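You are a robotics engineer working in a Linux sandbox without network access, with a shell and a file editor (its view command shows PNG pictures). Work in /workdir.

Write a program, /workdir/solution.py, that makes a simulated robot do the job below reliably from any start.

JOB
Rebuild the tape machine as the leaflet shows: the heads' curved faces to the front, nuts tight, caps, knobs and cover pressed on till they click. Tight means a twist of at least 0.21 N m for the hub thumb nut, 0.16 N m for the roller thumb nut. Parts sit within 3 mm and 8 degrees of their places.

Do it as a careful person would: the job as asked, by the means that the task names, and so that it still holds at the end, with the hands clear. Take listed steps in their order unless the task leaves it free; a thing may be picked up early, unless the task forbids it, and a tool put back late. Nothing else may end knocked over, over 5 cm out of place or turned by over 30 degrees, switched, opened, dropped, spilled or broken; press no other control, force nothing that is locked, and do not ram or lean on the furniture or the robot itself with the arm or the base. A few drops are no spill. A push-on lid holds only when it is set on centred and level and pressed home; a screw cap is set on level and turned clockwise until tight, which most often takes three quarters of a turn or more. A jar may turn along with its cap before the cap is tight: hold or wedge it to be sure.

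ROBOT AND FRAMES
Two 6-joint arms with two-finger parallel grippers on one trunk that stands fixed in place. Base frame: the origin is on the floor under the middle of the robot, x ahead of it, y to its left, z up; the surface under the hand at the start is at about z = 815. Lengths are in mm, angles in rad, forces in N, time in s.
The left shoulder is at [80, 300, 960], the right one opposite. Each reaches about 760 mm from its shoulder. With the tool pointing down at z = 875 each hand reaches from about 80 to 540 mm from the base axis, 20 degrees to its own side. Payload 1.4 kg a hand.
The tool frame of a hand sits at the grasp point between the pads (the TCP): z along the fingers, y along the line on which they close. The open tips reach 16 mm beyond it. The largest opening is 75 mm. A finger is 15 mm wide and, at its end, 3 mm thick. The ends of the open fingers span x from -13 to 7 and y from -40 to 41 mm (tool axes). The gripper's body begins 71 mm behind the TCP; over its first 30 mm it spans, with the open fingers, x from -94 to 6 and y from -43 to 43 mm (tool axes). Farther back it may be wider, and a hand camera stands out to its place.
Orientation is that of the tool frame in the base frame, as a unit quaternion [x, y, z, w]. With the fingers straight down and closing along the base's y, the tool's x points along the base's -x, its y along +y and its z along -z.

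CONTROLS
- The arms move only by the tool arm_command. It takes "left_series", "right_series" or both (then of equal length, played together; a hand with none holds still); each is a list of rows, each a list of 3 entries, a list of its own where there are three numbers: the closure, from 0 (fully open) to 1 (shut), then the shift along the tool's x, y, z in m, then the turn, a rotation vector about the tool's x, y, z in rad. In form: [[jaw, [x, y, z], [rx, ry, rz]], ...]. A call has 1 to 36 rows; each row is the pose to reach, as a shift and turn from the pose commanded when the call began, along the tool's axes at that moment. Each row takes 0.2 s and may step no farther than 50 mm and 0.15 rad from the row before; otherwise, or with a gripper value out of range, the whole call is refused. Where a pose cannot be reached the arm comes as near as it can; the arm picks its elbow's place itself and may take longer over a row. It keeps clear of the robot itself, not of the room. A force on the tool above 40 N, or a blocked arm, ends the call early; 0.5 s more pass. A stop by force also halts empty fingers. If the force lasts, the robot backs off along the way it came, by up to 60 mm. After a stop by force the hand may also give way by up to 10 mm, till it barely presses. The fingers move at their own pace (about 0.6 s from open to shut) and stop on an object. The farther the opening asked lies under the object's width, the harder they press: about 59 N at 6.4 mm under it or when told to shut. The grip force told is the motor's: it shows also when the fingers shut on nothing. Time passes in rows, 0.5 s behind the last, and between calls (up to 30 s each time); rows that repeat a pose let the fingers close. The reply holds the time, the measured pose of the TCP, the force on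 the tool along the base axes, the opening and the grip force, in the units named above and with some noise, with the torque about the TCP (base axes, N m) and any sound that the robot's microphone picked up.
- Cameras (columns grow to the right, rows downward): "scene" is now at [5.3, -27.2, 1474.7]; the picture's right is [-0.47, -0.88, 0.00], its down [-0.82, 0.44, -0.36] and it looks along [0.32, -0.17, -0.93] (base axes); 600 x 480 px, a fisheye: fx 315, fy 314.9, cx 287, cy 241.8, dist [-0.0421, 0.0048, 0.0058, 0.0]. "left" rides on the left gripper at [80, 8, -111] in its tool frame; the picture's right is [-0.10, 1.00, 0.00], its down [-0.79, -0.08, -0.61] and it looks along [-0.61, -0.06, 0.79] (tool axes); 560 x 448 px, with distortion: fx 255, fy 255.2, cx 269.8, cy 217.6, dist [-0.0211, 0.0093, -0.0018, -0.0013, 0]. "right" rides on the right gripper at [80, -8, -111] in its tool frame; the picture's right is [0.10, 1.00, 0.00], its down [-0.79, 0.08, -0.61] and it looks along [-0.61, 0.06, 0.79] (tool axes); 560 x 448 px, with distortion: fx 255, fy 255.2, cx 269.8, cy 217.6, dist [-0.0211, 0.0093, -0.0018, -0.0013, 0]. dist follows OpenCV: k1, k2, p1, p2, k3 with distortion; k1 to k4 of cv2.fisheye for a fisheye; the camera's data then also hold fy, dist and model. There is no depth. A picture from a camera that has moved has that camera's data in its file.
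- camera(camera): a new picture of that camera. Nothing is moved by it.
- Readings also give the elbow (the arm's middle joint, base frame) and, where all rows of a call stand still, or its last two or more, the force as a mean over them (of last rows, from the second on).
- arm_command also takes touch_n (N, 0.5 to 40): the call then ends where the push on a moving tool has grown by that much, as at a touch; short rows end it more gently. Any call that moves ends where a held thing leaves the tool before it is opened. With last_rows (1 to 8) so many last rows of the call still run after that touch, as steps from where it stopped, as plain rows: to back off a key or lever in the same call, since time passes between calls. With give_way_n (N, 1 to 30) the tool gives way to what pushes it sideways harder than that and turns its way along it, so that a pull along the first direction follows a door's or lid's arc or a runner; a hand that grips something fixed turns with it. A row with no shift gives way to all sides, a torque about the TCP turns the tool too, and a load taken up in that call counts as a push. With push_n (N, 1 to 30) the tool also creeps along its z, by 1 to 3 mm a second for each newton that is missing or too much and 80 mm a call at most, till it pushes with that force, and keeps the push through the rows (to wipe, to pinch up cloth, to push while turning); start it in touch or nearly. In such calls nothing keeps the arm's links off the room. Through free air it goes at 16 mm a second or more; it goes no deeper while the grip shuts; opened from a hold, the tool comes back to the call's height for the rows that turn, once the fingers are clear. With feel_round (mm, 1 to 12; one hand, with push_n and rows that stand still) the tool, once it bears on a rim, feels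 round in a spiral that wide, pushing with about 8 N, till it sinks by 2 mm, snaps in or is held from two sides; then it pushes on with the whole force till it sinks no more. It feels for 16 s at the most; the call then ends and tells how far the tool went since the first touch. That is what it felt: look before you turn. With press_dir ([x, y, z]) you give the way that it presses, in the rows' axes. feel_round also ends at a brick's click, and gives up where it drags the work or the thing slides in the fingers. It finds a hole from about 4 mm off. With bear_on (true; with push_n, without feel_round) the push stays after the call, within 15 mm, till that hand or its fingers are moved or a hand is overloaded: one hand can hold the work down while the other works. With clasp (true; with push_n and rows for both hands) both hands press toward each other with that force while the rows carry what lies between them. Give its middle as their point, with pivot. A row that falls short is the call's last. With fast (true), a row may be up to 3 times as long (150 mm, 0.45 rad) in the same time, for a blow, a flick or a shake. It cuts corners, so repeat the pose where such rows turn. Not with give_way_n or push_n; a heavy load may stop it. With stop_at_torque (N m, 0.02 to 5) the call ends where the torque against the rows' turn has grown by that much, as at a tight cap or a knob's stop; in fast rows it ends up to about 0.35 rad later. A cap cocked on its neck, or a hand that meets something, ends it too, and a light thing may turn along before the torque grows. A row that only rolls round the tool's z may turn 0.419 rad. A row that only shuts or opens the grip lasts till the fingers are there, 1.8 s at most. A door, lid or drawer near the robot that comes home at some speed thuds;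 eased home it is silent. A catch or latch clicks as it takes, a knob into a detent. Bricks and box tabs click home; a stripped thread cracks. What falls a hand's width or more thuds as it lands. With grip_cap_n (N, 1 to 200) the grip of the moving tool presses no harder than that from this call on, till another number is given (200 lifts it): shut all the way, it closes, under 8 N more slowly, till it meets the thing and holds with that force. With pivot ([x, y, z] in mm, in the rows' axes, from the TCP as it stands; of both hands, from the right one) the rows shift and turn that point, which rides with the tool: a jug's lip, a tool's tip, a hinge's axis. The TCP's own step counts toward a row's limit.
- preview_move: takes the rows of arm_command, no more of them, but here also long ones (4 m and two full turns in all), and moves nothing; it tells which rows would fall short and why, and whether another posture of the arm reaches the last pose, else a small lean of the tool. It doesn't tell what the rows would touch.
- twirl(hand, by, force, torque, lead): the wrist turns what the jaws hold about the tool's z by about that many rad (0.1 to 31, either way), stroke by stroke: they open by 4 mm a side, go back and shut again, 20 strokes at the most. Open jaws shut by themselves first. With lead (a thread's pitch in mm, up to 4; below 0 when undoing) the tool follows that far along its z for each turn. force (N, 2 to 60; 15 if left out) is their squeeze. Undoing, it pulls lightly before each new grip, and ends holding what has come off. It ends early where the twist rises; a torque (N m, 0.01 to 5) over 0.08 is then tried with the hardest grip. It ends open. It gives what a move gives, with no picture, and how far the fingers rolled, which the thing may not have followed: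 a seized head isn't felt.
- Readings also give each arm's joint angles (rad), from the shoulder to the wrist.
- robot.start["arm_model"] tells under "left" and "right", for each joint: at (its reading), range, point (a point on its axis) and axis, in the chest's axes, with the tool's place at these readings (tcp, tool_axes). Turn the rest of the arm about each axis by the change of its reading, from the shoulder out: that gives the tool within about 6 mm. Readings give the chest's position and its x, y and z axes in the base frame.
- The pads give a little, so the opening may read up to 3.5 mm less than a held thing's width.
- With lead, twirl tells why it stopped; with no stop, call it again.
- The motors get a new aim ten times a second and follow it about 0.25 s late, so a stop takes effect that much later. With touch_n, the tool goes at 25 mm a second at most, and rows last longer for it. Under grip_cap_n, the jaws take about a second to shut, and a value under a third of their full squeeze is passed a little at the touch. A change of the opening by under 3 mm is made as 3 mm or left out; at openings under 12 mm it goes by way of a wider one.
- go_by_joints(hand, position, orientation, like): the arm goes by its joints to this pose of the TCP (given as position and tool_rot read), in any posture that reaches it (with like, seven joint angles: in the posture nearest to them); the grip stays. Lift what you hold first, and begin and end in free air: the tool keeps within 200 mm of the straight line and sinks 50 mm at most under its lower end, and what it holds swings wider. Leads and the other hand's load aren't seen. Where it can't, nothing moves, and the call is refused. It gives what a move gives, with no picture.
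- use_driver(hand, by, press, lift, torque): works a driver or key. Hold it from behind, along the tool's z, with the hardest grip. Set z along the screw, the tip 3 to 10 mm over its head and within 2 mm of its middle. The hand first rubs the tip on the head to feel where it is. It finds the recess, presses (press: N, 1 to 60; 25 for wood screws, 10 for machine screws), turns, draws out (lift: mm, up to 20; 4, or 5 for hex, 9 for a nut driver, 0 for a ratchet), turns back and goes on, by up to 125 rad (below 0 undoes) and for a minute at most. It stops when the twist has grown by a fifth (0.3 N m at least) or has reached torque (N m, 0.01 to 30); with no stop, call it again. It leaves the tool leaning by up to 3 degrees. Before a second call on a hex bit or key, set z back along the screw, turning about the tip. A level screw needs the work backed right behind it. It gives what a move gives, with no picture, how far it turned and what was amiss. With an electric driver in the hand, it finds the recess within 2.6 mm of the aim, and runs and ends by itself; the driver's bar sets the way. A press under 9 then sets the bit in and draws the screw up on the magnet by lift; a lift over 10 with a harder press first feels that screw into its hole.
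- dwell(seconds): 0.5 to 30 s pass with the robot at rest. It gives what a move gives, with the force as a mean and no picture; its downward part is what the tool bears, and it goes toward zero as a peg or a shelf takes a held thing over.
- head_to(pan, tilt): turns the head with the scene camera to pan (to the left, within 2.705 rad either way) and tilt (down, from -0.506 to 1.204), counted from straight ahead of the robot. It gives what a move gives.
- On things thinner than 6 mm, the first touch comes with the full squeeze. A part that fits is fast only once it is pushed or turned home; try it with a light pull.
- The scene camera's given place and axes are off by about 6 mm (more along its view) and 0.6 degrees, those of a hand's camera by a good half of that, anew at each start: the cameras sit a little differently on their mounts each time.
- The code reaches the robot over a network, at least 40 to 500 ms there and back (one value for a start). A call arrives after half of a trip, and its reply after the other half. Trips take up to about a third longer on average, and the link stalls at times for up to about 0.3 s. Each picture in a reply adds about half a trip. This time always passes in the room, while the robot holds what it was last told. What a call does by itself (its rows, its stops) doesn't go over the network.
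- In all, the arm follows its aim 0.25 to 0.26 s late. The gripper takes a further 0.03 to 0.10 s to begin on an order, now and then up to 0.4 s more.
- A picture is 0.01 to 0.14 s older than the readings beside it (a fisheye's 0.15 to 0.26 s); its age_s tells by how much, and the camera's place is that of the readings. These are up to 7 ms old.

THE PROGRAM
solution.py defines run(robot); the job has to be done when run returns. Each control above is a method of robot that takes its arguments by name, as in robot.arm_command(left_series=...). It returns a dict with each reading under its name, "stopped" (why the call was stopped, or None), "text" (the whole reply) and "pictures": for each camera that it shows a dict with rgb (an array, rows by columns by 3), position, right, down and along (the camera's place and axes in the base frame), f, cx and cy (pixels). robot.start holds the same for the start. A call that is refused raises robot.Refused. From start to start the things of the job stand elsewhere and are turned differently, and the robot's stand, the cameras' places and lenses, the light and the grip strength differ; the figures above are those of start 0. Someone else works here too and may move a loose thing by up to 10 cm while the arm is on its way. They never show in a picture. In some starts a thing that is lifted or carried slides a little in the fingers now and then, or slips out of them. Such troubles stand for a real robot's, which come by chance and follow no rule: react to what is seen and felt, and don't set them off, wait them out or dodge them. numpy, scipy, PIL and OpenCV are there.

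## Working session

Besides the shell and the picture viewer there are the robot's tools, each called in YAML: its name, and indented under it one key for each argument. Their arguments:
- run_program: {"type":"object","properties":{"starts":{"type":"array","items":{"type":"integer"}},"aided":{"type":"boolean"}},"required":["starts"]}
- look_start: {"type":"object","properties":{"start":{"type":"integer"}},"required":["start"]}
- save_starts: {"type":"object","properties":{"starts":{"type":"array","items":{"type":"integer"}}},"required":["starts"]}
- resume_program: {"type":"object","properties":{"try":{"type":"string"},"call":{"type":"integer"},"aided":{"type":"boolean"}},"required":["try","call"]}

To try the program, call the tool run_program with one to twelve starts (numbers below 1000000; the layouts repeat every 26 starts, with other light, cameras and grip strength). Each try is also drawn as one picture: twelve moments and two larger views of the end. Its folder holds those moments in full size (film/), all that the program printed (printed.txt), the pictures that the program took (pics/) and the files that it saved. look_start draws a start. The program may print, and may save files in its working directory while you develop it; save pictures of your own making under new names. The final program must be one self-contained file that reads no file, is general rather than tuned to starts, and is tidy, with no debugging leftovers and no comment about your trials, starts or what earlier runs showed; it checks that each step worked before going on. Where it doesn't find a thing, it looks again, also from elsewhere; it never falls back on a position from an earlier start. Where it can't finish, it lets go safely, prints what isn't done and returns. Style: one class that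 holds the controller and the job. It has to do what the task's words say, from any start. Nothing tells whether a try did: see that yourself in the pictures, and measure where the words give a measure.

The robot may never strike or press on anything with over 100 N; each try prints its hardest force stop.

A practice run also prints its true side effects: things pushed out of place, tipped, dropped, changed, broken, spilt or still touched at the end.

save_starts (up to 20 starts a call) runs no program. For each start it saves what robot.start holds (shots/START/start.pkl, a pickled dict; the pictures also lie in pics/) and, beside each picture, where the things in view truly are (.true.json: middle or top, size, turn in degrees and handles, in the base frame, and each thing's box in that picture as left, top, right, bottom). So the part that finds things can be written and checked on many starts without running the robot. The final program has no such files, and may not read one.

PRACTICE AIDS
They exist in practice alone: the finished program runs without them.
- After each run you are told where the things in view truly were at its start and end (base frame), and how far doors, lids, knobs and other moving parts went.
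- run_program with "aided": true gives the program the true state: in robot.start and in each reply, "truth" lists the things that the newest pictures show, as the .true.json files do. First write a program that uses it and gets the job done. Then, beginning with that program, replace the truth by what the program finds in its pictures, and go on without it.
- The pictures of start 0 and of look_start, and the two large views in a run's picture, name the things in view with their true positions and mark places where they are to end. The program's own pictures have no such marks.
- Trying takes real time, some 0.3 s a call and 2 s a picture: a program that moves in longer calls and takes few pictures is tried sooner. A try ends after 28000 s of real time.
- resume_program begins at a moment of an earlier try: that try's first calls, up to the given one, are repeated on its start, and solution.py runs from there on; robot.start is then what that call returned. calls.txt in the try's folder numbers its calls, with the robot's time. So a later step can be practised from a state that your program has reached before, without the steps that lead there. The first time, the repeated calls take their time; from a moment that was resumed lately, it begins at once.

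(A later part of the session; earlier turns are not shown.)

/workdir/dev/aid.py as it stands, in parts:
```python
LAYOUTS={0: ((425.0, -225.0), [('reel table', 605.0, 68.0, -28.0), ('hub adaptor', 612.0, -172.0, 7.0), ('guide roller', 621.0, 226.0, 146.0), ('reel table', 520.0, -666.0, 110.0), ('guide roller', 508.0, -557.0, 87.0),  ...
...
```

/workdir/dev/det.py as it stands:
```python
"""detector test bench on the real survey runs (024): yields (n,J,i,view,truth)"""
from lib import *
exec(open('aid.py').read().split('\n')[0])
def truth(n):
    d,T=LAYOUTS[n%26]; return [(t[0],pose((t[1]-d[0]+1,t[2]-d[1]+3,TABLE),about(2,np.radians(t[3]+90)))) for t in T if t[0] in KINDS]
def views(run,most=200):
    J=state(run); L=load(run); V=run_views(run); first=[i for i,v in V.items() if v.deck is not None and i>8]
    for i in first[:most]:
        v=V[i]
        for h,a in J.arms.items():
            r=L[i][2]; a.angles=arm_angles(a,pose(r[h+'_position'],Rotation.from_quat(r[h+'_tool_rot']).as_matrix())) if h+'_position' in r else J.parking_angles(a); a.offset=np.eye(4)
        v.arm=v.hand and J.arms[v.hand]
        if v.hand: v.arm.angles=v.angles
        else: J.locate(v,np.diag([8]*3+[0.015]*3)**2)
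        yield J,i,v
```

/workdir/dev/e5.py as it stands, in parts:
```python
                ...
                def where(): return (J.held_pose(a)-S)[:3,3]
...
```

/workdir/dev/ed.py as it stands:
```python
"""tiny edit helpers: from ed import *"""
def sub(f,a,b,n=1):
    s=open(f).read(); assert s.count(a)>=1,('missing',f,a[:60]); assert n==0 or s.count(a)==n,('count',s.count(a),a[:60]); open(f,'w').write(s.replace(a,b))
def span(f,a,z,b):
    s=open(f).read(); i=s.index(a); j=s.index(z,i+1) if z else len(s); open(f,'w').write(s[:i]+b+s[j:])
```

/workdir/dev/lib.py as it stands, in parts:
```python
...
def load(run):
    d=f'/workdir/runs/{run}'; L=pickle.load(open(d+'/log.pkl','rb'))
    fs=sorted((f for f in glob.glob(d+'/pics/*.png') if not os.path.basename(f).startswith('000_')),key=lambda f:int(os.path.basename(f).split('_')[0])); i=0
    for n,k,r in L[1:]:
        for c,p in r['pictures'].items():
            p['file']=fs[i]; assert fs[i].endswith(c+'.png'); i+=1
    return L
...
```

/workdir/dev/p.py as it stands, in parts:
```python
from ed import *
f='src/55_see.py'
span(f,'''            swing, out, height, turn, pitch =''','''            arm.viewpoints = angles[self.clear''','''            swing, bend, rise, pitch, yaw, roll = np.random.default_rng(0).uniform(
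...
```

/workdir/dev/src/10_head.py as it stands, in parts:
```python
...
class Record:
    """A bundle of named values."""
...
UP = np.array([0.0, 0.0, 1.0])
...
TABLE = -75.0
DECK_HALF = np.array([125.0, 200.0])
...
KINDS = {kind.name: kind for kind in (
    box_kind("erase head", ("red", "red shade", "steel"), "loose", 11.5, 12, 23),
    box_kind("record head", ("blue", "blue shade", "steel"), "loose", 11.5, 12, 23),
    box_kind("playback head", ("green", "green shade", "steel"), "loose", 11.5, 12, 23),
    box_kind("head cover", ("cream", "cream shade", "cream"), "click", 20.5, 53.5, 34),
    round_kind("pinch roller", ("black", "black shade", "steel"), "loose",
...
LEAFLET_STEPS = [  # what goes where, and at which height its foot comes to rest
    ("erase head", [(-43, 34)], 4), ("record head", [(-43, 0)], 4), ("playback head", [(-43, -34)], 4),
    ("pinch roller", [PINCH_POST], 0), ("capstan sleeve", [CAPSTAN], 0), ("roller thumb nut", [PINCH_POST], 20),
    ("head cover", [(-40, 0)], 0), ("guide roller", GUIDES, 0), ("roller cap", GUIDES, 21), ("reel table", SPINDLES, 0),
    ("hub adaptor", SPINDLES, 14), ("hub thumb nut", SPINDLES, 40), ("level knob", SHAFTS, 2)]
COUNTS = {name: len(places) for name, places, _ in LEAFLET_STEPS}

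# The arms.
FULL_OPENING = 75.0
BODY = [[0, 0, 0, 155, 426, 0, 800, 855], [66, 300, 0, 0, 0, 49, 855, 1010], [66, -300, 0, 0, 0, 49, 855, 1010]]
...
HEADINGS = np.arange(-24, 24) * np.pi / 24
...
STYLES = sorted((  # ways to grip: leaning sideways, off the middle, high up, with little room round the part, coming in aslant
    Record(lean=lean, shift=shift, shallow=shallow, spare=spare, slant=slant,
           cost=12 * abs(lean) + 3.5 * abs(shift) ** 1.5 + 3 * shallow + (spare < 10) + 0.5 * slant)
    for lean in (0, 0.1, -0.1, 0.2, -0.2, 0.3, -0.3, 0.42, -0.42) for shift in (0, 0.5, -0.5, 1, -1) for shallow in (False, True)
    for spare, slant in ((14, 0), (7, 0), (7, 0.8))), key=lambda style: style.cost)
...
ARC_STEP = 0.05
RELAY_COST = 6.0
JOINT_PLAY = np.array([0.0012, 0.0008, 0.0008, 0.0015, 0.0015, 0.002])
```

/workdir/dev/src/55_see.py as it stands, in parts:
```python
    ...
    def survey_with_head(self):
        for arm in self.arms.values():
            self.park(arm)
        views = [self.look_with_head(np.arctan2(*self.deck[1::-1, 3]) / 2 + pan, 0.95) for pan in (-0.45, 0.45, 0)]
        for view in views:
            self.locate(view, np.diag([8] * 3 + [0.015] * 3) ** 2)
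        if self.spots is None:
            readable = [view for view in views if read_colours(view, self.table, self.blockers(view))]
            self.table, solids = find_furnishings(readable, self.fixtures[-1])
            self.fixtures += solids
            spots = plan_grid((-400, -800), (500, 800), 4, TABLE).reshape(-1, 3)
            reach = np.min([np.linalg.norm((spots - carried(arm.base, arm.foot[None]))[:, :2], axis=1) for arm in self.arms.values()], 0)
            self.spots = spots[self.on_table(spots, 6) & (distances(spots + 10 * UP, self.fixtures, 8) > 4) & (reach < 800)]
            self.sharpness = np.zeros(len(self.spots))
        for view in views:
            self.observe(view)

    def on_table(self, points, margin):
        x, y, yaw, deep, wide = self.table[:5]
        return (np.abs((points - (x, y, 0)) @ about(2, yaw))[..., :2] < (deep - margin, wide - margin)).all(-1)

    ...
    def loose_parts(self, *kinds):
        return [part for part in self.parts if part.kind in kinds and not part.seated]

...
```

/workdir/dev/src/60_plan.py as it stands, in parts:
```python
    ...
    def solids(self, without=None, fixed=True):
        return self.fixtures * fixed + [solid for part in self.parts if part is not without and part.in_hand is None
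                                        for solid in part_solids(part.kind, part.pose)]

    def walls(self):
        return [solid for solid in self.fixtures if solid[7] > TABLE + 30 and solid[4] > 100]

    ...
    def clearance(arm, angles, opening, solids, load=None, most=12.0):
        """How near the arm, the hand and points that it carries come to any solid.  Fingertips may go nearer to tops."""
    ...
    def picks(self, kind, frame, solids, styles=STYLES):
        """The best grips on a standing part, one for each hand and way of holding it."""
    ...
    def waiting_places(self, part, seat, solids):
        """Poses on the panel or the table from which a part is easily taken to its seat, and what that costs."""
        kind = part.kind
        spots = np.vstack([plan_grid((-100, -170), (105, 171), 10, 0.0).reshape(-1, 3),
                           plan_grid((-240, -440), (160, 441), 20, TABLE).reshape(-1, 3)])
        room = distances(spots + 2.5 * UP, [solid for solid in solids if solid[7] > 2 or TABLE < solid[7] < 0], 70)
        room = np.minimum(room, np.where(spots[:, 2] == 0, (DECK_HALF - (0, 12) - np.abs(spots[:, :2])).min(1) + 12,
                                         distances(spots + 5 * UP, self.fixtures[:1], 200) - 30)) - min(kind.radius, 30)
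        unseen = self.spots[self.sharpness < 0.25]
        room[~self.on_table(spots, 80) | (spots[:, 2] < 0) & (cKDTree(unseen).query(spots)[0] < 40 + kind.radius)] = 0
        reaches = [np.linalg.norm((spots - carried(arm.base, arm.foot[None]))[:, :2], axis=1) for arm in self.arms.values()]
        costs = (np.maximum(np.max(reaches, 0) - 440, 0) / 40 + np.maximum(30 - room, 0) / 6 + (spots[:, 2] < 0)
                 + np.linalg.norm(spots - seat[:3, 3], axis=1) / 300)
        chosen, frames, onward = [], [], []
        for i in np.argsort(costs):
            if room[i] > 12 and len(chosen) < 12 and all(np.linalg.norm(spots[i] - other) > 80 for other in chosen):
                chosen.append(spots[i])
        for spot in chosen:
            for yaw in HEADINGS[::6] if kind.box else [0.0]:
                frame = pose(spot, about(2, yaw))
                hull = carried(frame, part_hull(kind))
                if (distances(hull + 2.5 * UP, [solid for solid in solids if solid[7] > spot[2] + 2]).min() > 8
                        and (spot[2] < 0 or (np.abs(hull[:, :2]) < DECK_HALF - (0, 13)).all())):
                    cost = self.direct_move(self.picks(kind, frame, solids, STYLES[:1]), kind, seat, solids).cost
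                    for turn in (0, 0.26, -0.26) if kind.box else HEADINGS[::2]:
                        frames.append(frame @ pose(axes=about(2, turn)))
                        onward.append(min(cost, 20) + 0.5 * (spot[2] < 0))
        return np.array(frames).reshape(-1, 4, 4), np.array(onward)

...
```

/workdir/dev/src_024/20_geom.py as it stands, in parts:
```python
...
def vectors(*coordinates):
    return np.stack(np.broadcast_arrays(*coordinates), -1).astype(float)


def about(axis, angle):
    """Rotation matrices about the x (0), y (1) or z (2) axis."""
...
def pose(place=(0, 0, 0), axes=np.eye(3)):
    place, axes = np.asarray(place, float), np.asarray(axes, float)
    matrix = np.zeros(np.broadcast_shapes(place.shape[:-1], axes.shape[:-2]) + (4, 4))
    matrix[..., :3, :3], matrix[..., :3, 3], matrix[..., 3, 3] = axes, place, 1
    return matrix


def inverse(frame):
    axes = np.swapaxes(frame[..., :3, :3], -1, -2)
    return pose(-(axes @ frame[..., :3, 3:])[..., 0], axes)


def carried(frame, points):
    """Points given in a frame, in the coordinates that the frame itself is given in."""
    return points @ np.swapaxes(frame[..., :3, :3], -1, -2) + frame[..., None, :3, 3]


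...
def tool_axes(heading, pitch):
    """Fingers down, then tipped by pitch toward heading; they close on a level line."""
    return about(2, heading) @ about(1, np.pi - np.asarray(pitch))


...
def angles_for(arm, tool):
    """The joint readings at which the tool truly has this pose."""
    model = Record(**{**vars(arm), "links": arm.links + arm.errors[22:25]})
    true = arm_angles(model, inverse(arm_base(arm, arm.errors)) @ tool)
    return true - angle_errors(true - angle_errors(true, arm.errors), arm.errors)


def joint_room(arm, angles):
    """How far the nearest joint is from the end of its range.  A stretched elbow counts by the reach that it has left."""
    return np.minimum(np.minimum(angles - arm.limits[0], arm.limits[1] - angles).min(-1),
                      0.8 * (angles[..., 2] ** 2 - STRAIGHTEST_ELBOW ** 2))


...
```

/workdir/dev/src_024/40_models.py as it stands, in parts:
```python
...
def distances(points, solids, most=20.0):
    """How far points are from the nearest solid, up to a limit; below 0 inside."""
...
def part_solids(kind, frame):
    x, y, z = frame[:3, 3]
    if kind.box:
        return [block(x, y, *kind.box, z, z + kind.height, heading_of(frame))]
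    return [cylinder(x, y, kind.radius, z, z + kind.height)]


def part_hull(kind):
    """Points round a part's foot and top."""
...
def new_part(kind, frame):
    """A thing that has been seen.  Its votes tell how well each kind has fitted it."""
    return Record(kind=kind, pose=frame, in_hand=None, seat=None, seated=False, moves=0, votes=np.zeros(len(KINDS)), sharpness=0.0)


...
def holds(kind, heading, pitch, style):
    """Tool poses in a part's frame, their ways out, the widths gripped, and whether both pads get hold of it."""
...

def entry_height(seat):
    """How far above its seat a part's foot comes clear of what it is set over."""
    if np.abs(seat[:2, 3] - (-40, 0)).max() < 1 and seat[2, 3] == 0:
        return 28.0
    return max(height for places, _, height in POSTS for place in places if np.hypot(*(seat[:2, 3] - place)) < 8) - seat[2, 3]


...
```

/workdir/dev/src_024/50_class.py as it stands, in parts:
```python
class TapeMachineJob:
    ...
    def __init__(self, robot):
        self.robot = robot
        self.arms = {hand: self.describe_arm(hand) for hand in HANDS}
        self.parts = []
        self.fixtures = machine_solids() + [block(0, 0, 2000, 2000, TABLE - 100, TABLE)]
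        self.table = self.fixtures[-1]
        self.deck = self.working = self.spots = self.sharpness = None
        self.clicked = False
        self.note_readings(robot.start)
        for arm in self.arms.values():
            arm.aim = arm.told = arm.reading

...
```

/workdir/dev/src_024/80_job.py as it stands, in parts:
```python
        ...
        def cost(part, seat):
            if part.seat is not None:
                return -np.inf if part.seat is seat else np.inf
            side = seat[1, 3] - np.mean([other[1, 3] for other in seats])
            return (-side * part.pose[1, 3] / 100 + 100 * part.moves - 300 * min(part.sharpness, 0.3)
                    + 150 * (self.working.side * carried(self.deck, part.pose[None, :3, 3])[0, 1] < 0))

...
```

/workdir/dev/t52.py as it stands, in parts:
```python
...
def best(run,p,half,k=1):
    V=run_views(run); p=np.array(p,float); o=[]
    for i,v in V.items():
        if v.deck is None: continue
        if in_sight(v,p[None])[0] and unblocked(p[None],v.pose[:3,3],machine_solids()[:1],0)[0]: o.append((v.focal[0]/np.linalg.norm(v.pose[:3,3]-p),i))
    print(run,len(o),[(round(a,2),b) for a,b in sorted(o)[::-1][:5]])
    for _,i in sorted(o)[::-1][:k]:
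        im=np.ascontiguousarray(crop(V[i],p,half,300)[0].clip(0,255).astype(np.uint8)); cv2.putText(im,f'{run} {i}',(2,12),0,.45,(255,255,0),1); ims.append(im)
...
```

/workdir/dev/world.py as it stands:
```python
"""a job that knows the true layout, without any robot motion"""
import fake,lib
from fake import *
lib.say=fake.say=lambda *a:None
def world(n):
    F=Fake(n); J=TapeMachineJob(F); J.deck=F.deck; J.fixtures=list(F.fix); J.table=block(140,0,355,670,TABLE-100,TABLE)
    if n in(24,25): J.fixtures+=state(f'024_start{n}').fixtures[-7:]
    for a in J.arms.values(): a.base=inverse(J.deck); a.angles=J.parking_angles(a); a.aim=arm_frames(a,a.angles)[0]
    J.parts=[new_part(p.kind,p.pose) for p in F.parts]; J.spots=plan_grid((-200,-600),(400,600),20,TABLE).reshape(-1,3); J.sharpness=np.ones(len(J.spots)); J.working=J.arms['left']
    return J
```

```bash
cd /workdir/dev; export OMP_NUM_THREADS=1; cat > t59.py <<'EOF'
from world import *
COVER=KINDS['head cover']
def rake_hold(p0,shift): return holds(COVER,np.array(np.pi/2),p0,Record(lean=0,shift=shift,shallow=False,spare=14,slant=0))[0]
def rake_stances(hold,p0):
    q,tilt,lean=(a.ravel() for a in np.meshgrid(np.arange(4)*np.pi/2,np.arange(-4,5)*.1,np.arange(-2,3)*.13))
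    tools=pose(axes=about(2,q)@about(0,lean)@about(1,np.pi/2-p0-tilt))
    pts=carried(tools@inverse(hold),vectors(*np.meshgrid(np.linspace(-20.5,20.5,7),np.linspace(-53.5,-33.5,6),np.linspace(0,34,7))).reshape(-1,3))
    low=pts[...,2].min(1); foot=pts[...,2]<low[:,None]+8
    shift=vectors(np.where(foot,pts[...,0],-999).max(1),(pts[...,1]*foot).sum(1)/foot.sum(1),low)
    return pose(-shift)@tools,np.c_[q,tilt,lean],(tilt/.2)**2+(lean/.2)**2
def hardship(J,P):
    reach=np.min([np.linalg.norm((P-carried(a.base,a.foot[None]))[...,:2],axis=-1) for a in J.arms.values()],0)
    return np.maximum(275-np.abs(P[...,1]),0)+2*np.maximum(reach-630,0)+np.maximum(220-carried(J.deck,P)[...,0],0)
def study(J,part,p0,shift,solids):
    hold=rake_hold(p0,shift); load=carried(inverse(hold),part_hull(COVER)); load=np.vstack([load,(load[:44]+load[44:])/2]); S,info,cost=rake_stances(hold,p0); k=part.kind; r=(k.box or [k.radius])[0]
    L=np.arange(0,301,20.); c=part.pose[:3,3]; best=[]
    for h in HEADINGS:
        d=about(2,h)[:,0]; P=c+np.outer(L,d); g=distances(P+2*UP,[s for s in solids if s[7]>TABLE],60)-r
        n=np.argmin(np.r_[g>min(g[0],4)-1,False]); gain=hardship(J,P[:1])-hardship(J,P[:n])
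        if n<2 or gain.max()<5: continue
        for arm in J.arms.values():
            T=pose(c-d*(k.radius+8)+4*UP,about(2,h))@S; ok=np.arange(len(S)); worst=np.full(len(S),12.)
            for i in range(n):
                for dz in (0,30,70) if i==0 else (0,):
                    q=angles_for(arm,pose(d*(L[i]+8*(i>0))+dz*UP)@T[ok]); m=joint_room(arm,q)>.02; ok,q=ok[m],q[m]
                    if len(ok):
                        gp=J.clearance(arm,q,41,solids+(part_solids(k,part.pose) if i==0 else []),load); worst[ok]=np.minimum(worst[ok],gp); ok=ok[gp>1]
                if not len(ok): break
                if i:
                    sc=gain[i]-.2*L[i]-8*cost[ok]-4*np.maximum(7-worst[ok],0)**2/4; j=np.argmax(sc); best.append((round(sc[j]),arm.hand,round(h,2),L[i],round(gain[i]),info[ok[j]].round(2),worst[ok[j]].round(1)))
    return sorted(best,key=lambda b:-b[0])[:1],hardship(J,c[None])[0].round()
CASES=[(1,179,89),(2,-156,139),(6,-153,170),(9,166,-46),(9,148,30),(10,-145,-14),(17,181,130),(19,180,-155),(19,173,158),(23,271,328),(23,186,16),(25,-142,12),(11,184,57)]
if __name__=='__main__':
  for n,x,y in CASES[int(sys.argv[1])::2]:
    J=world(n); p=min(J.parts,key=lambda p:np.hypot(*(p.pose[:2,3]-(x,y)))); J.parts=[o for o in J.parts if o.kind is not COVER]; t0=time.time()
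    for name,S in (('all',J.solids(without=p)),('alone',J.fixtures)): print(n,p.kind.name,name,*study(J,p,-.55,1.4,S),f'{time.time()-t0:.0f}s',flush=True)
EOF
(python3 t59.py 0 > a.txt & python3 t59.py 1 > b.txt; wait); cat a.txt b.txt | sed 's/np.float..//g; s/array//g'| tr -s ' '
```

```text
1 reel table all [(106, 'right', (1.7), (220.0), 186, ([ 4.71, -0.1 , 0. ]), (1.1))] 186.0 0s
1 reel table alone [(106, 'right', (1.7), (220.0), 186, ([ 4.71, -0.1 , 0. ]), (1.1))] 186.0 1s
6 record head all [(34, 'right', (1.57), (60.0), 60, ([0. , 0. , 0.13]), (3.8))] 105.0 0s
6 record head alone [(67, 'right', (1.57), (120.0), 105, ([0. , 0. , 0.13]), (3.8))] 105.0 0s
9 guide roller all [] 345.0 0s
9 guide roller alone [(50, 'right', (1.57), (40.0), 73, ([ 4.71, -0.1 , 0.13]), (3.9))] 345.0 0s
17 reel table all [(99, 'left', (1.83), (160.0), 145, ([3.14, 0. , 0.26]), (6.0))] 145.0 0s
17 reel table alone [(99, 'left', (1.83), (160.0), 145, ([3.14, 0. , 0.26]), (6.0))] 145.0 1s
19 reel table all [(68, 'left', (1.57), (120.0), 117, ([ 4.71, -0.2 , -0.26]), (5.2))] 117.0 0s
19 reel table alone [(85, 'left', (1.57), (120.0), 117, ([ 4.71, -0.1 , 0. ]), (4.6))] 117.0 1s
23 reel table all [(86, 'left', (1.57), (80.0), 120, ([ 4.71, -0.1 , -0.26]), (5.5))] 366.0 0s
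23 reel table alone [(86, 'left', (1.57), (80.0), 120, ([ 4.71, -0.1 , -0.26]), (5.5))] 366.0 1s
11 reel table all [(77, 'left', (1.57), (100.0), 100, ([3.14, 0. , 0.13]), (7.0))] 218.0 1s
11 reel table alone [(171, 'left', (1.7), (220.0), 218, ([3.14, 0. , 0.13]), (7.0))] 218.0 2s
2 capstan sleeve all [] 187.0 0s
2 capstan sleeve alone [] 187.0 1s
9 reel table all [(-47, 'right', (-1.7), (20.0), 38, ([ 3.14, 0.4 , -0.26]), (1.0))] 312.0 0s
9 reel table alone [(163, 'right', (-1.44), (240.0), 247, ([ 1.57, -0.1 , 0.13]), (1.5))] 312.0 0s
10 guide roller all [] 261.0 0s
10 guide roller alone [] 261.0 0s
19 reel table all [(86, 'right', (-1.83), (120.0), 132, ([ 3.14, 0.3 , -0.13]), (7.0))] 136.0 0s
19 reel table alone [(90, 'right', (-1.96), (140.0), 136, ([3.14, 0.3 , 0. ]), (7.0))] 136.0 1s
23 guide roller all [(184, 'left', (-2.75), (120.0), 226, ([3.14, 0.3 , 0. ]), (7.0))] 226.0 0s
23 guide roller alone [(184, 'left', (-3.14), (120.0), 226, ([3.14, 0.3 , 0. ]), (7.0))] 226.0 1s
25 pinch roller all [] 263.0 0s
25 pinch roller alone [] 263.0 0s
```

```bash
cd /workdir/dev; export OMP_NUM_THREADS=1; python3 - <<'EOF'
from ed import *
span('t59.py','def rake_hold','def hardship','''def rake_hold(p0,shift): return holds(COVER,np.array(np.sign(shift)*np.pi/2),p0,Record(lean=0,shift=shift,shallow=False,spare=14,slant=0))[0]
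def rake_stances(hold,p0):
    q,tilt,lean=(a.ravel() for a in np.meshgrid(np.arange(4)*np.pi/2,np.arange(-5,6)*.1,np.arange(-3,4)*.13))
    C=pose(axes=about(2,q)@about(1,lean)@about(0,np.pi/2+tilt))
    pts=carried(C,vectors(*np.meshgrid(np.linspace(-20.5,20.5,7),np.linspace(-53.5,-33.5,6),np.linspace(0,34,7))).reshape(-1,3))
    low=pts[...,2].min(1); foot=pts[...,2]<low[:,None]+8
    shift=vectors(np.where(foot,pts[...,0],-999).max(1),(pts[...,1]*foot).sum(1)/foot.sum(1),low)
    return pose(-shift)@C@hold,np.c_[q,tilt,lean],(tilt/.25)**2+(lean/.25)**2
''')
span('t59.py',"    for name,S in (('all'",None,"""    for g in ((-.55,1.4),(.8,-1.2),(-1.0,1.2)):
      print(n,p.kind.name,g,*[study(J,p,*g,S)[0] for S in (J.solids(without=p),J.fixtures)],flush=True)
""")
EOF
(python3 t59.py 0 > a.txt & python3 t59.py 1 > b.txt; wait); cat a.txt b.txt | sed 's/np.float..//g; s/array//g; s/[()]//g'| tr -s ' '
```

```text
1 reel table -0.55, 1.4 [109, 'right', 1.57, 280.0, 186, [ 4.71, -0.1 , -0.39], 7.0] [109, 'right', 1.57, 280.0, 186, [ 4.71, -0.1 , -0.39], 7.0]
1 reel table 0.8, -1.2 [69, 'right', 1.57, 220.0, 144, [ 4.71, -0.3 , -0.39], 6.9] [69, 'right', 1.57, 220.0, 144, [ 4.71, -0.3 , -0.39], 6.9]
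1 reel table -1.0, 1.2 [141, 'right', 1.7, 220.0, 186, [3.14, 0.1 , 0. ], 7.0] [141, 'right', 1.7, 220.0, 186, [3.14, 0.1 , 0. ], 7.0]
6 record head -0.55, 1.4 [36, 'left', 1.57, 60.0, 60, [ 1.57, -0.2 , -0.13], 4.9] [69, 'right', 1.57, 120.0, 105, [ 4.71, -0.2 , 0.13], 4.9]
6 record head 0.8, -1.2 [19, 'left', 1.57, 60.0, 60, [ 4.71, -0.4 , 0.13], 4.6] [52, 'left', 1.57, 120.0, 105, [ 4.71, -0.4 , 0.13], 4.6]
6 record head -1.0, 1.2 [48, 'left', 1.57, 60.0, 60, [3.14, 0. , 0. ], 7.0] [79, 'left', 1.57, 120.0, 105, [ 1.57, -0.1 , 0. ], 6.0]
9 guide roller -0.55, 1.4 [23, 'left', 1.57, 40.0, 73, [ 3.14, -0.1 , -0.39], 2.4] [52, 'right', 1.57, 40.0, 73, [ 3.14, -0.1 , 0.13], 3.9]
9 guide roller 0.8, -1.2 [] []
9 guide roller -1.0, 1.2 [8, 'right', 1.57, 40.0, 73, [3.14, 0.1 , 0.39], 1.0] [8, 'right', 1.57, 40.0, 73, [3.14, 0.1 , 0.39], 1.0]
17 reel table -0.55, 1.4 [103, 'left', 1.83, 160.0, 145, [1.57, 0. , 0.26], 6.0] [103, 'left', 1.83, 160.0, 145, [1.57, 0. , 0.26], 6.0]
17 reel table 0.8, -1.2 [82, 'left', 1.83, 160.0, 145, [ 1.57, -0.2 , 0.26], 2.9] [82, 'left', 1.83, 160.0, 145, [ 1.57, -0.2 , 0.26], 2.9]
17 reel table -1.0, 1.2 [112, 'left', 1.44, 160.0, 145, [3.14, 0.1 , 0. ], 7.0] [112, 'left', 1.44, 160.0, 145, [3.14, 0.1 , 0. ], 7.0]
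19 reel table -0.55, 1.4 [76, 'left', 1.57, 120.0, 117, [ 3.14, -0.2 , -0.26], 5.2] [86, 'left', 1.57, 120.0, 117, [ 3.14, -0.1 , 0. ], 4.6]
19 reel table 0.8, -1.2 [62, 'left', 1.57, 120.0, 117, [ 4.71, -0.3 , -0.39], 6.9] [62, 'left', 1.57, 120.0, 117, [ 4.71, -0.3 , -0.39], 6.9]
19 reel table -1.0, 1.2 [91, 'left', 1.83, 120.0, 116, [3.14, 0.1 , 0. ], 7.0] [93, 'left', 1.57, 120.0, 117, [3.14, 0. , 0. ], 7.0]
23 reel table -0.55, 1.4 [112, 'left', 1.7, 100.0, 172, [ 3.14, -0.1 , -0.39], 2.6] [112, 'left', 1.7, 100.0, 172, [ 3.14, -0.1 , -0.39], 2.6]
23 reel table 0.8, -1.2 [-70, 'left', -1.31, 20.0, -35, [ 4.71, -0.3 , 0.39], 6.9] [-70, 'left', -1.31, 20.0, -35, [ 4.71, -0.3 , 0.39], 6.9]
23 reel table -1.0, 1.2 [222, 'left', 1.57, 260.0, 320, [ 3.14, 0.3 , -0.26], 1.9] [222, 'left', 1.57, 260.0, 320, [ 3.14, 0.3 , -0.26], 1.9]
11 reel table -0.55, 1.4 [78, 'left', 1.57, 100.0, 100, [1.57, 0. , 0.13], 7.0] [172, 'left', 1.7, 220.0, 218, [1.57, 0. , 0.13], 7.0]
11 reel table 0.8, -1.2 [69, 'left', 1.44, 100.0, 99, [ 1.57, -0.1 , 0.26], 7.0] [158, 'left', 1.57, 220.0, 218, [ 1.57, -0.2 , 0.26], 5.6]
11 reel table -1.0, 1.2 [76, 'left', 1.7, 100.0, 99, [ 3.14, 0.1 , -0.13], 7.0] [171, 'left', 1.7, 220.0, 218, [ 3.14, 0.1 , -0.13], 7.0]
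2 capstan sleeve -0.55, 1.4 [] []
2 capstan sleeve 0.8, -1.2 [] []
2 capstan sleeve -1.0, 1.2 [] []
9 reel table -0.55, 1.4 [12, 'right', -1.96, 20.0, 45, [ 0. , -0.1 , 0.39], 4.1] [165, 'right', -1.44, 240.0, 247, [ 0. , -0.1 , 0.13], 1.5]
9 reel table 0.8, -1.2 [] []
9 reel table -1.0, 1.2 [31, 'right', -1.31, 120.0, 115, [0. , 0.2 , 0.39], 1.0] [185, 'right', -1.44, 240.0, 247, [0. , 0.2 , 0.26], 7.0]
10 guide roller -0.55, 1.4 [] []
10 guide roller 0.8, -1.2 [] []
10 guide roller -1.0, 1.2 [0, 'left', -1.57, 20.0, 20, [0., 0., 0.], 3.0] [0, 'left', -1.57, 20.0, 20, [0., 0., 0.], 3.0]
19 reel table -0.55, 1.4 [94, 'right', -1.83, 120.0, 132, [ 1.57, 0.3 , -0.13], 7.0] [96, 'right', -1.96, 140.0, 136, [1.57, 0.3 , 0. ], 7.0]
19 reel table 0.8, -1.2 [50, 'left', -1.57, 120.0, 105, [ 4.71, -0.3 , 0.39], 6.9] [50, 'left', -1.57, 120.0, 105, [ 4.71, -0.3 , 0.39], 6.9]
19 reel table -1.0, 1.2 [100, 'left', -1.7, 120.0, 132, [0. , 0.2 , 0.13], 6.1] [100, 'left', -1.7, 120.0, 132, [0. , 0.2 , 0.13], 6.1]
23 guide roller -0.55, 1.4 [191, 'left', -2.75, 120.0, 226, [1.57, 0.3 , 0. ], 7.0] [191, 'left', -3.14, 120.0, 226, [1.57, 0.3 , 0. ], 7.0]
23 guide roller 0.8, -1.2 [] []
23 guide roller -1.0, 1.2 [-9, 'left', -1.96, 60.0, 55, [0. , 0.5 , 0.39], 6.4] [-9, 'left', -1.96, 60.0, 55, [0. , 0.5 , 0.39], 6.4]
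25 pinch roller -0.55, 1.4 [] []
25 pinch roller 0.8, -1.2 [] []
25 pinch roller -1.0, 1.2 [] []
```

```bash
cd /workdir/dev; export OMP_NUM_THREADS=1
python3 - <<'EOF'
from ed import *
sub('src/10_head.py','''COUNTS = {name: len(places) for name, places, _ in LEAFLET_STEPS}
''','''COUNTS = {name: len(places) for name, places, _ in LEAFLET_STEPS}
SEATS = {name: [(*place, height) for place in places] for name, places, height in LEAFLET_STEPS}
COVER = KINDS["head cover"]
''')
sub('src/10_head.py','''RELAY_COST = 6.0
''','''RELAY_COST = 6.0
HANDY_COST = 8.0
RAKE_PITCHES = (-0.62, -1.05, -1.45)   # of the fingers against the lying cover; it is picked up with the first
RAKE_GAP = 4.0
''')
sub('src/40_models.py','seated=False, moves=0, votes=np.zeros(len(KINDS)), sharpness=0.0)','''seated=False, handy=False, moves=0, failures=0,
                  votes=np.zeros(len(KINDS)), sharpness=0.0)''')
sub('src/40_models.py','''def entry_height(seat):''','''def rake_hold(pitch):
    """The tool's pose on the head cover when that is held by one end, to serve as a rake."""
    return pose((0, 35, 24), tool_axes(np.pi / 2, pitch)) @ pose((2, 0, -7))


def rake_stances(kind):
    """Poses of the cover, hanging just over the table, whose lower end pushes along x at the origin; and their costs."""
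    quarter, tilt, lean, aside = (a.ravel() for a in np.meshgrid(
        np.arange(4) * np.pi / 2, np.arange(-3, 5) * 0.11, np.arange(-3, 4) * 0.12, (0, 6, -6, 12, -12)))
    frames = pose(axes=about(2, quarter) @ about(1, lean) @ about(0, np.pi / 2 + tilt))
    points = carried(frames, vectors(*np.meshgrid(np.linspace(-1, 1, 7) * COVER.box[0], np.arange(7) * 5 - COVER.box[1],
                                                  np.linspace(0, COVER.height, 7))).reshape(-1, 3))
    lowest = points[..., 2].min(1)
    heights = points[..., 2] - lowest[:, None] + RAKE_GAP
    front, low = np.where(heights < kind.height + 3, points[..., 0], -np.inf).max(1), heights < 11
    left, right = (np.where(low, side * points[..., 1], -np.inf).max(1) for side in (1, -1))
    overhang, margin = front - np.where(low, points[..., 0], -np.inf).max(1), (left + right) / 2 - np.abs(aside)
    costs = (tilt / 0.3) ** 2 + (lean / 0.3) ** 2 + (overhang / 5) ** 2 + (np.maximum(17 - margin, 0) / 7) ** 2
    return (pose(vectors(-front, aside + (right - left) / 2, RAKE_GAP - lowest)) @ frames)[margin > 4], costs[margin > 4]


def entry_height(seat):''')
open('src/75_rake.py','w').write('''
    # ------------------------------------------------------------------------------------------------- awkward parts

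    def awkwardness(self, places):
        """How far places on the table are from the open ground beside the deck, where a hand has room and reach."""
        return (np.maximum(DECK_HALF[1] + 75 - np.abs(places[:, 1]), 0) + 2 * np.maximum(self.reaches(places).min(0) - 630, 0)
                + np.maximum(220 - carried(self.deck, places)[:, 0], 0))

    def best_push(self, part):
        """The straight push with the head cover that helps a part most, or None."""
        kind, cover, best = part.kind, self.loose_parts(COVER)[0], Record(score=0.0, arm=None)
        solids = [solid for solid in self.solids(without=part) if solid not in part_solids(COVER, cover.pose)]
        stances, costs = rake_stances(kind)
        lengths = np.arange(0, 301, 15.0)
        for turn in about(2, HEADINGS):
            way = turn[:, 0]
            places = part.pose[:3, 3] + np.outer(lengths, way)
            gaps = distances(places + 2 * UP, [solid for solid in solids if solid[7] > TABLE], 60) - (kind.box or [kind.radius])[0]
            free = (gaps > min(gaps[0], 6) - 1.5) & self.on_table(places, 25)
            gains = (self.awkwardness(places[:1]) - self.awkwardness(places) - 0.2 * lengths)[:np.argmin(np.r_[True, free[1:], False])]
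            for arm, pitch in ((arm, pitch) for arm in self.arms.values() for pitch in RAKE_PITCHES):
                hold = rake_hold(pitch)
                load = carried(inverse(hold), part_hull(COVER))
                worth = 0.6 if arm.load is None else 1.0
                worth *= 1 if pitch == (self.rake_pitch if arm.load else RAKE_PITCHES[0]) else 0.75
                starts = pose(places[0] - way * (kind.radius + 5), turn) @ stances @ hold
                alive, least = np.flatnonzero(worth * gains.max() / (1 + 0.12 * costs) > best.score), np.full(len(starts), 7.0)
                for i, move in [(0, height * UP) for height in (0, 30, 60)] + [(i, way * (lengths[i] + 5)) for i in range(1, len(gains))]:
                    angles = angles_for(arm, pose(move) @ starts[alive])
                    angles, alive = (a[joint_room(arm, angles) > 0.02] for a in (angles, alive))
                    if len(alive):
                        near = solids + part_solids(kind, part.pose) * (i == 0)
                        least[alive] = np.minimum(least[alive], self.clearance(arm, angles, 2 * COVER.box[0], near, load, 7))
                        alive = alive[least[alive] > 1]
                    if not len(alive):
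                        break
                    scores = worth * (gains[i] - 8) / (1 + 0.12 * costs[alive] + 0.03 * (7 - least[alive]) ** 2)
                    if scores.max() > best.score:
                        j = alive[np.argmax(scores)]
                        best = Record(score=scores.max(), arm=arm, pitch=pitch, way=way, length=min(lengths[i], 135),
                                      frame=starts[j] @ inverse(hold), cost=costs[j], gap=least[j])
        return best if best.arm else None
''')
sub('src/50_class.py','''        self.clicked = False
''','''        self.clicked, self.rake_pitch = False, RAKE_PITCHES[0]
''')
sub('src/60_plan.py','''    def walls(self):''','''    def solids_at_turn(self, part):
        """The solids as they will stand when the leaflet comes to a part."""
        names = list(SEATS)
        turn = names.index(part.kind.name)
        return (self.fixtures + [solid for name in names[:turn] for seat in SEATS[name] for solid in part_solids(KINDS[name], pose(seat))]
                + [solid for other in self.parts if other is not part and other.in_hand is None and names.index(other.kind.name) >= turn
                   for solid in part_solids(other.kind, other.pose)])

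    def reaches(self, places):
        """How far places are from each arm's foot, on the level."""
        return np.array([np.linalg.norm((places - carried(arm.base, arm.foot[None]))[:, :2], axis=1) for arm in self.arms.values()])

    def walls(self):''')
sub('src/55_see.py','''            reach = np.min([np.linalg.norm((spots - carried(arm.base, arm.foot[None]))[:, :2], axis=1) for arm in self.arms.values()], 0)
            self.spots = spots[self.on_table(spots, 6) & (distances(spots + 10 * UP, self.fixtures, 8) > 4) & (reach < 800)]
''','''            self.spots = spots[self.on_table(spots, 6) & (distances(spots + 10 * UP, self.fixtures, 8) > 4) & (self.reaches(spots).min(0) < 800)]
''')
sub('src/60_plan.py','''        reaches = [np.linalg.norm((spots - carried(arm.base, arm.foot[None]))[:, :2], axis=1) for arm in self.arms.values()]
''','')
sub('src/60_plan.py','np.max(reaches, 0) - 440','self.reaches(spots).max(0) - 440')
EOF
cat > t60.py <<'EOF'
from world import *
HARD={1:[(179,89)],2:[(-156,139)],6:[(-153,170)],9:[(166,-46),(148,30)],10:[(-145,-14)],17:[(181,130)],19:[(180,-155),(173,158)],23:[(271,328),(186,16)],25:[(-142,12)],11:[(184,57),(174,-59)],5:[(139,3)],21:[(-131,30),(175,166)]}
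for n in map(int,sys.argv[1:]):
    J=world(n); P=[min(J.parts,key=lambda p:np.hypot(*(p.pose[:2,3]-c))) for c in HARD[n]]; cover=J.loose_parts(COVER)[0]
    for rnd in range(2):
      for p in P:
        for _ in range(6):
            if p.handy: break
            t0=time.time(); u=J.best_push(p)
            if not u: print(n,p.kind.name,'stuck',p.pose[:2,3].round(),f'{time.time()-t0:.0f}s'); break
            for a in J.arms.values(): a.load=cover if a is u.arm else None
            J.rake_pitch=u.pitch; p.pose=pose(u.way*u.length)@p.pose; T=u.frame@rake_hold(u.pitch); dt=time.time()-t0
            k=J.picks(p.kind,p.pose,J.solids_at_turn(p),[s for s in STYLES if s.cost<5]); p.handy=bool(k) and k[0].cost<HANDY_COST
            print(n,p.kind.name,u.arm.hand,u.pitch,'way',u.way[:2],u.length,'score %.0f cost %.1f gap %.1f'%(u.score,u.cost,u.gap),'long',u.frame[:3,1].round(2),'->',p.pose[:2,3].round(),p.handy,f'{dt:.0f}s',flush=True)
EOF
(timeout 550 python3 t60.py 1 2 6 9 10 5 > a.txt 2>&1 & timeout 550 python3 t60.py 17 19 23 25 11 21 > b.txt 2>&1; wait); cat a.txt b.txt | tr -s ' '
```

```text
1 reel table right -0.62 way [0. 1.] 135 score 47 cost 3.3 gap 6.1 long [-0.35 0.11 0.93] -> [179. 224.] True 1s
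2 capstan sleeve stuck [-156. 139.] 2s
2 capstan sleeve stuck [-156. 139.] 2s
6 record head left -1.45 way [-0.13 0.99] 105.0 score 26 cost 0.9 gap 7.0 long [ 0.02 -0.12 0.99] -> [-167. 274.] True 1s
9 reel table right -0.62 way [ 0.13 -0.99] 120.0 score 34 cost 0.9 gap 1.3 long [ 0.02 -0.12 0.99] -> [ 182. -165.] False 0s
9 reel table right -0.62 way [-0.5 -0.87] 45.0 score 69 cost 0.4 gap 6.1 long [-0.16 -0.04 0.99] -> [ 159. -204.] False 0s
9 reel table right -0.62 way [-0.13 -0.99] 75.0 score 47 cost 0.1 gap 7.0 long [ 0.11 -0.01 0.99] -> [ 149. -278.] True 0s
9 guide roller right -0.62 way [ 0. -1.] 105.0 score 54 cost 0.9 gap 2.9 long [ 0. -0.24 0.97] -> [148. -75.] False 0s
9 guide roller stuck [148. -75.] 0s
9 guide roller stuck [148. -75.] 0s
10 guide roller left -1.05 way [ 0. -1.] 135 score 81 cost 0.8 gap 6.4 long [-0.11 -0. 0.99] -> [-145. -149.] False 1s
10 guide roller left -1.05 way [ 0. -1.] 135.0 score 65 cost 3.2 gap 6.1 long [ 0. -0.12 0.99] -> [-145. -284.] True 1s
5 guide roller left -0.62 way [ 0. -1.] 90.0 score 25 cost 3.1 gap 6.1 long [0.11 0.12 0.99] -> [139. -87.] False 1s
5 guide roller left -1.05 way [0.13 0.99] 135 score 14 cost 2.9 gap 1.2 long [ 0. -0. 1.] -> [157. 47.] True 1s
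17 reel table left -0.62 way [-0.26 0.97] 135 score 56 cost 1.0 gap 6.1 long [-0.26 0.04 0.97] -> [146. 260.] True 1s
19 reel table right -0.62 way [-0.26 -0.97] 120.0 score 51 cost 1.5 gap 7.0 long [-0.19 -0.28 0.94] -> [ 149. -271.] True 1s
19 reel table left -0.62 way [0.13 0.99] 105.0 score 43 cost 0.3 gap 7.0 long [0.12 0.1 0.99] -> [187. 262.] True 1s
23 guide roller left -0.62 way [-1. -0.] 120.0 score 93 cost 2.2 gap 7.0 long [-0.32 -0. 0.95] -> [151. 328.] True 0s
23 reel table left -1.05 way [0. 1.] 135 score 144 cost 2.9 gap 7.0 long [-0.22 0.34 0.91] -> [186. 151.] False 1s
23 reel table left -1.05 way [-0.26 0.97] 135.0 score 118 cost 1.4 gap 6.4 long [-0.27 0.17 0.95] -> [151. 281.] True 0s
25 pinch roller left -0.62 way [ 0. -1.] 135 score 63 cost 2.2 gap 2.5 long [-0. -0.22 0.98] -> [-142. -123.] False 1s
25 pinch roller left -0.62 way [ 0. -1.] 135 score 60 cost 2.2 gap 2.5 long [-0. -0.22 0.98] -> [-142. -258.] True 1s
11 reel table left -0.62 way [-0.13 0.99] 105.0 score 43 cost 0.1 gap 6.1 long [-0.01 0.11 0.99] -> [170. 161.] True 1s
11 pinch roller left -0.62 way [ 0. -1.] 135 score 102 cost 3.7 gap 5.0 long [-0.34 0.22 0.91] -> [ 174. -194.] True 1s
21 capstan sleeve left -1.45 way [0. 1.] 30.0 score 3 cost 5.5 gap 1.0 long [-0. 0.35 0.94] -> [-131. 60.] False 1s
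21 capstan sleeve left -1.45 way [0. 1.] 15.0 score 2 cost 4.1 gap 1.0 long [-0. 0.24 0.97] -> [-131. 75.] False 1s
21 capstan sleeve left -1.45 way [0. 1.] 30.0 score 6 cost 3.2 gap 1.0 long [-0. 0.12 0.99] -> [-131. 105.] False 1s
21 capstan sleeve stuck [-131. 105.] 1s
21 hub thumb nut left -0.62 way [-0.26 0.97] 120.0 score 56 cost 0.2 gap 6.6 long [-0.03 0.11 0.99] -> [144. 282.] True 1s
21 capstan sleeve stuck [-131. 105.] 1s
```

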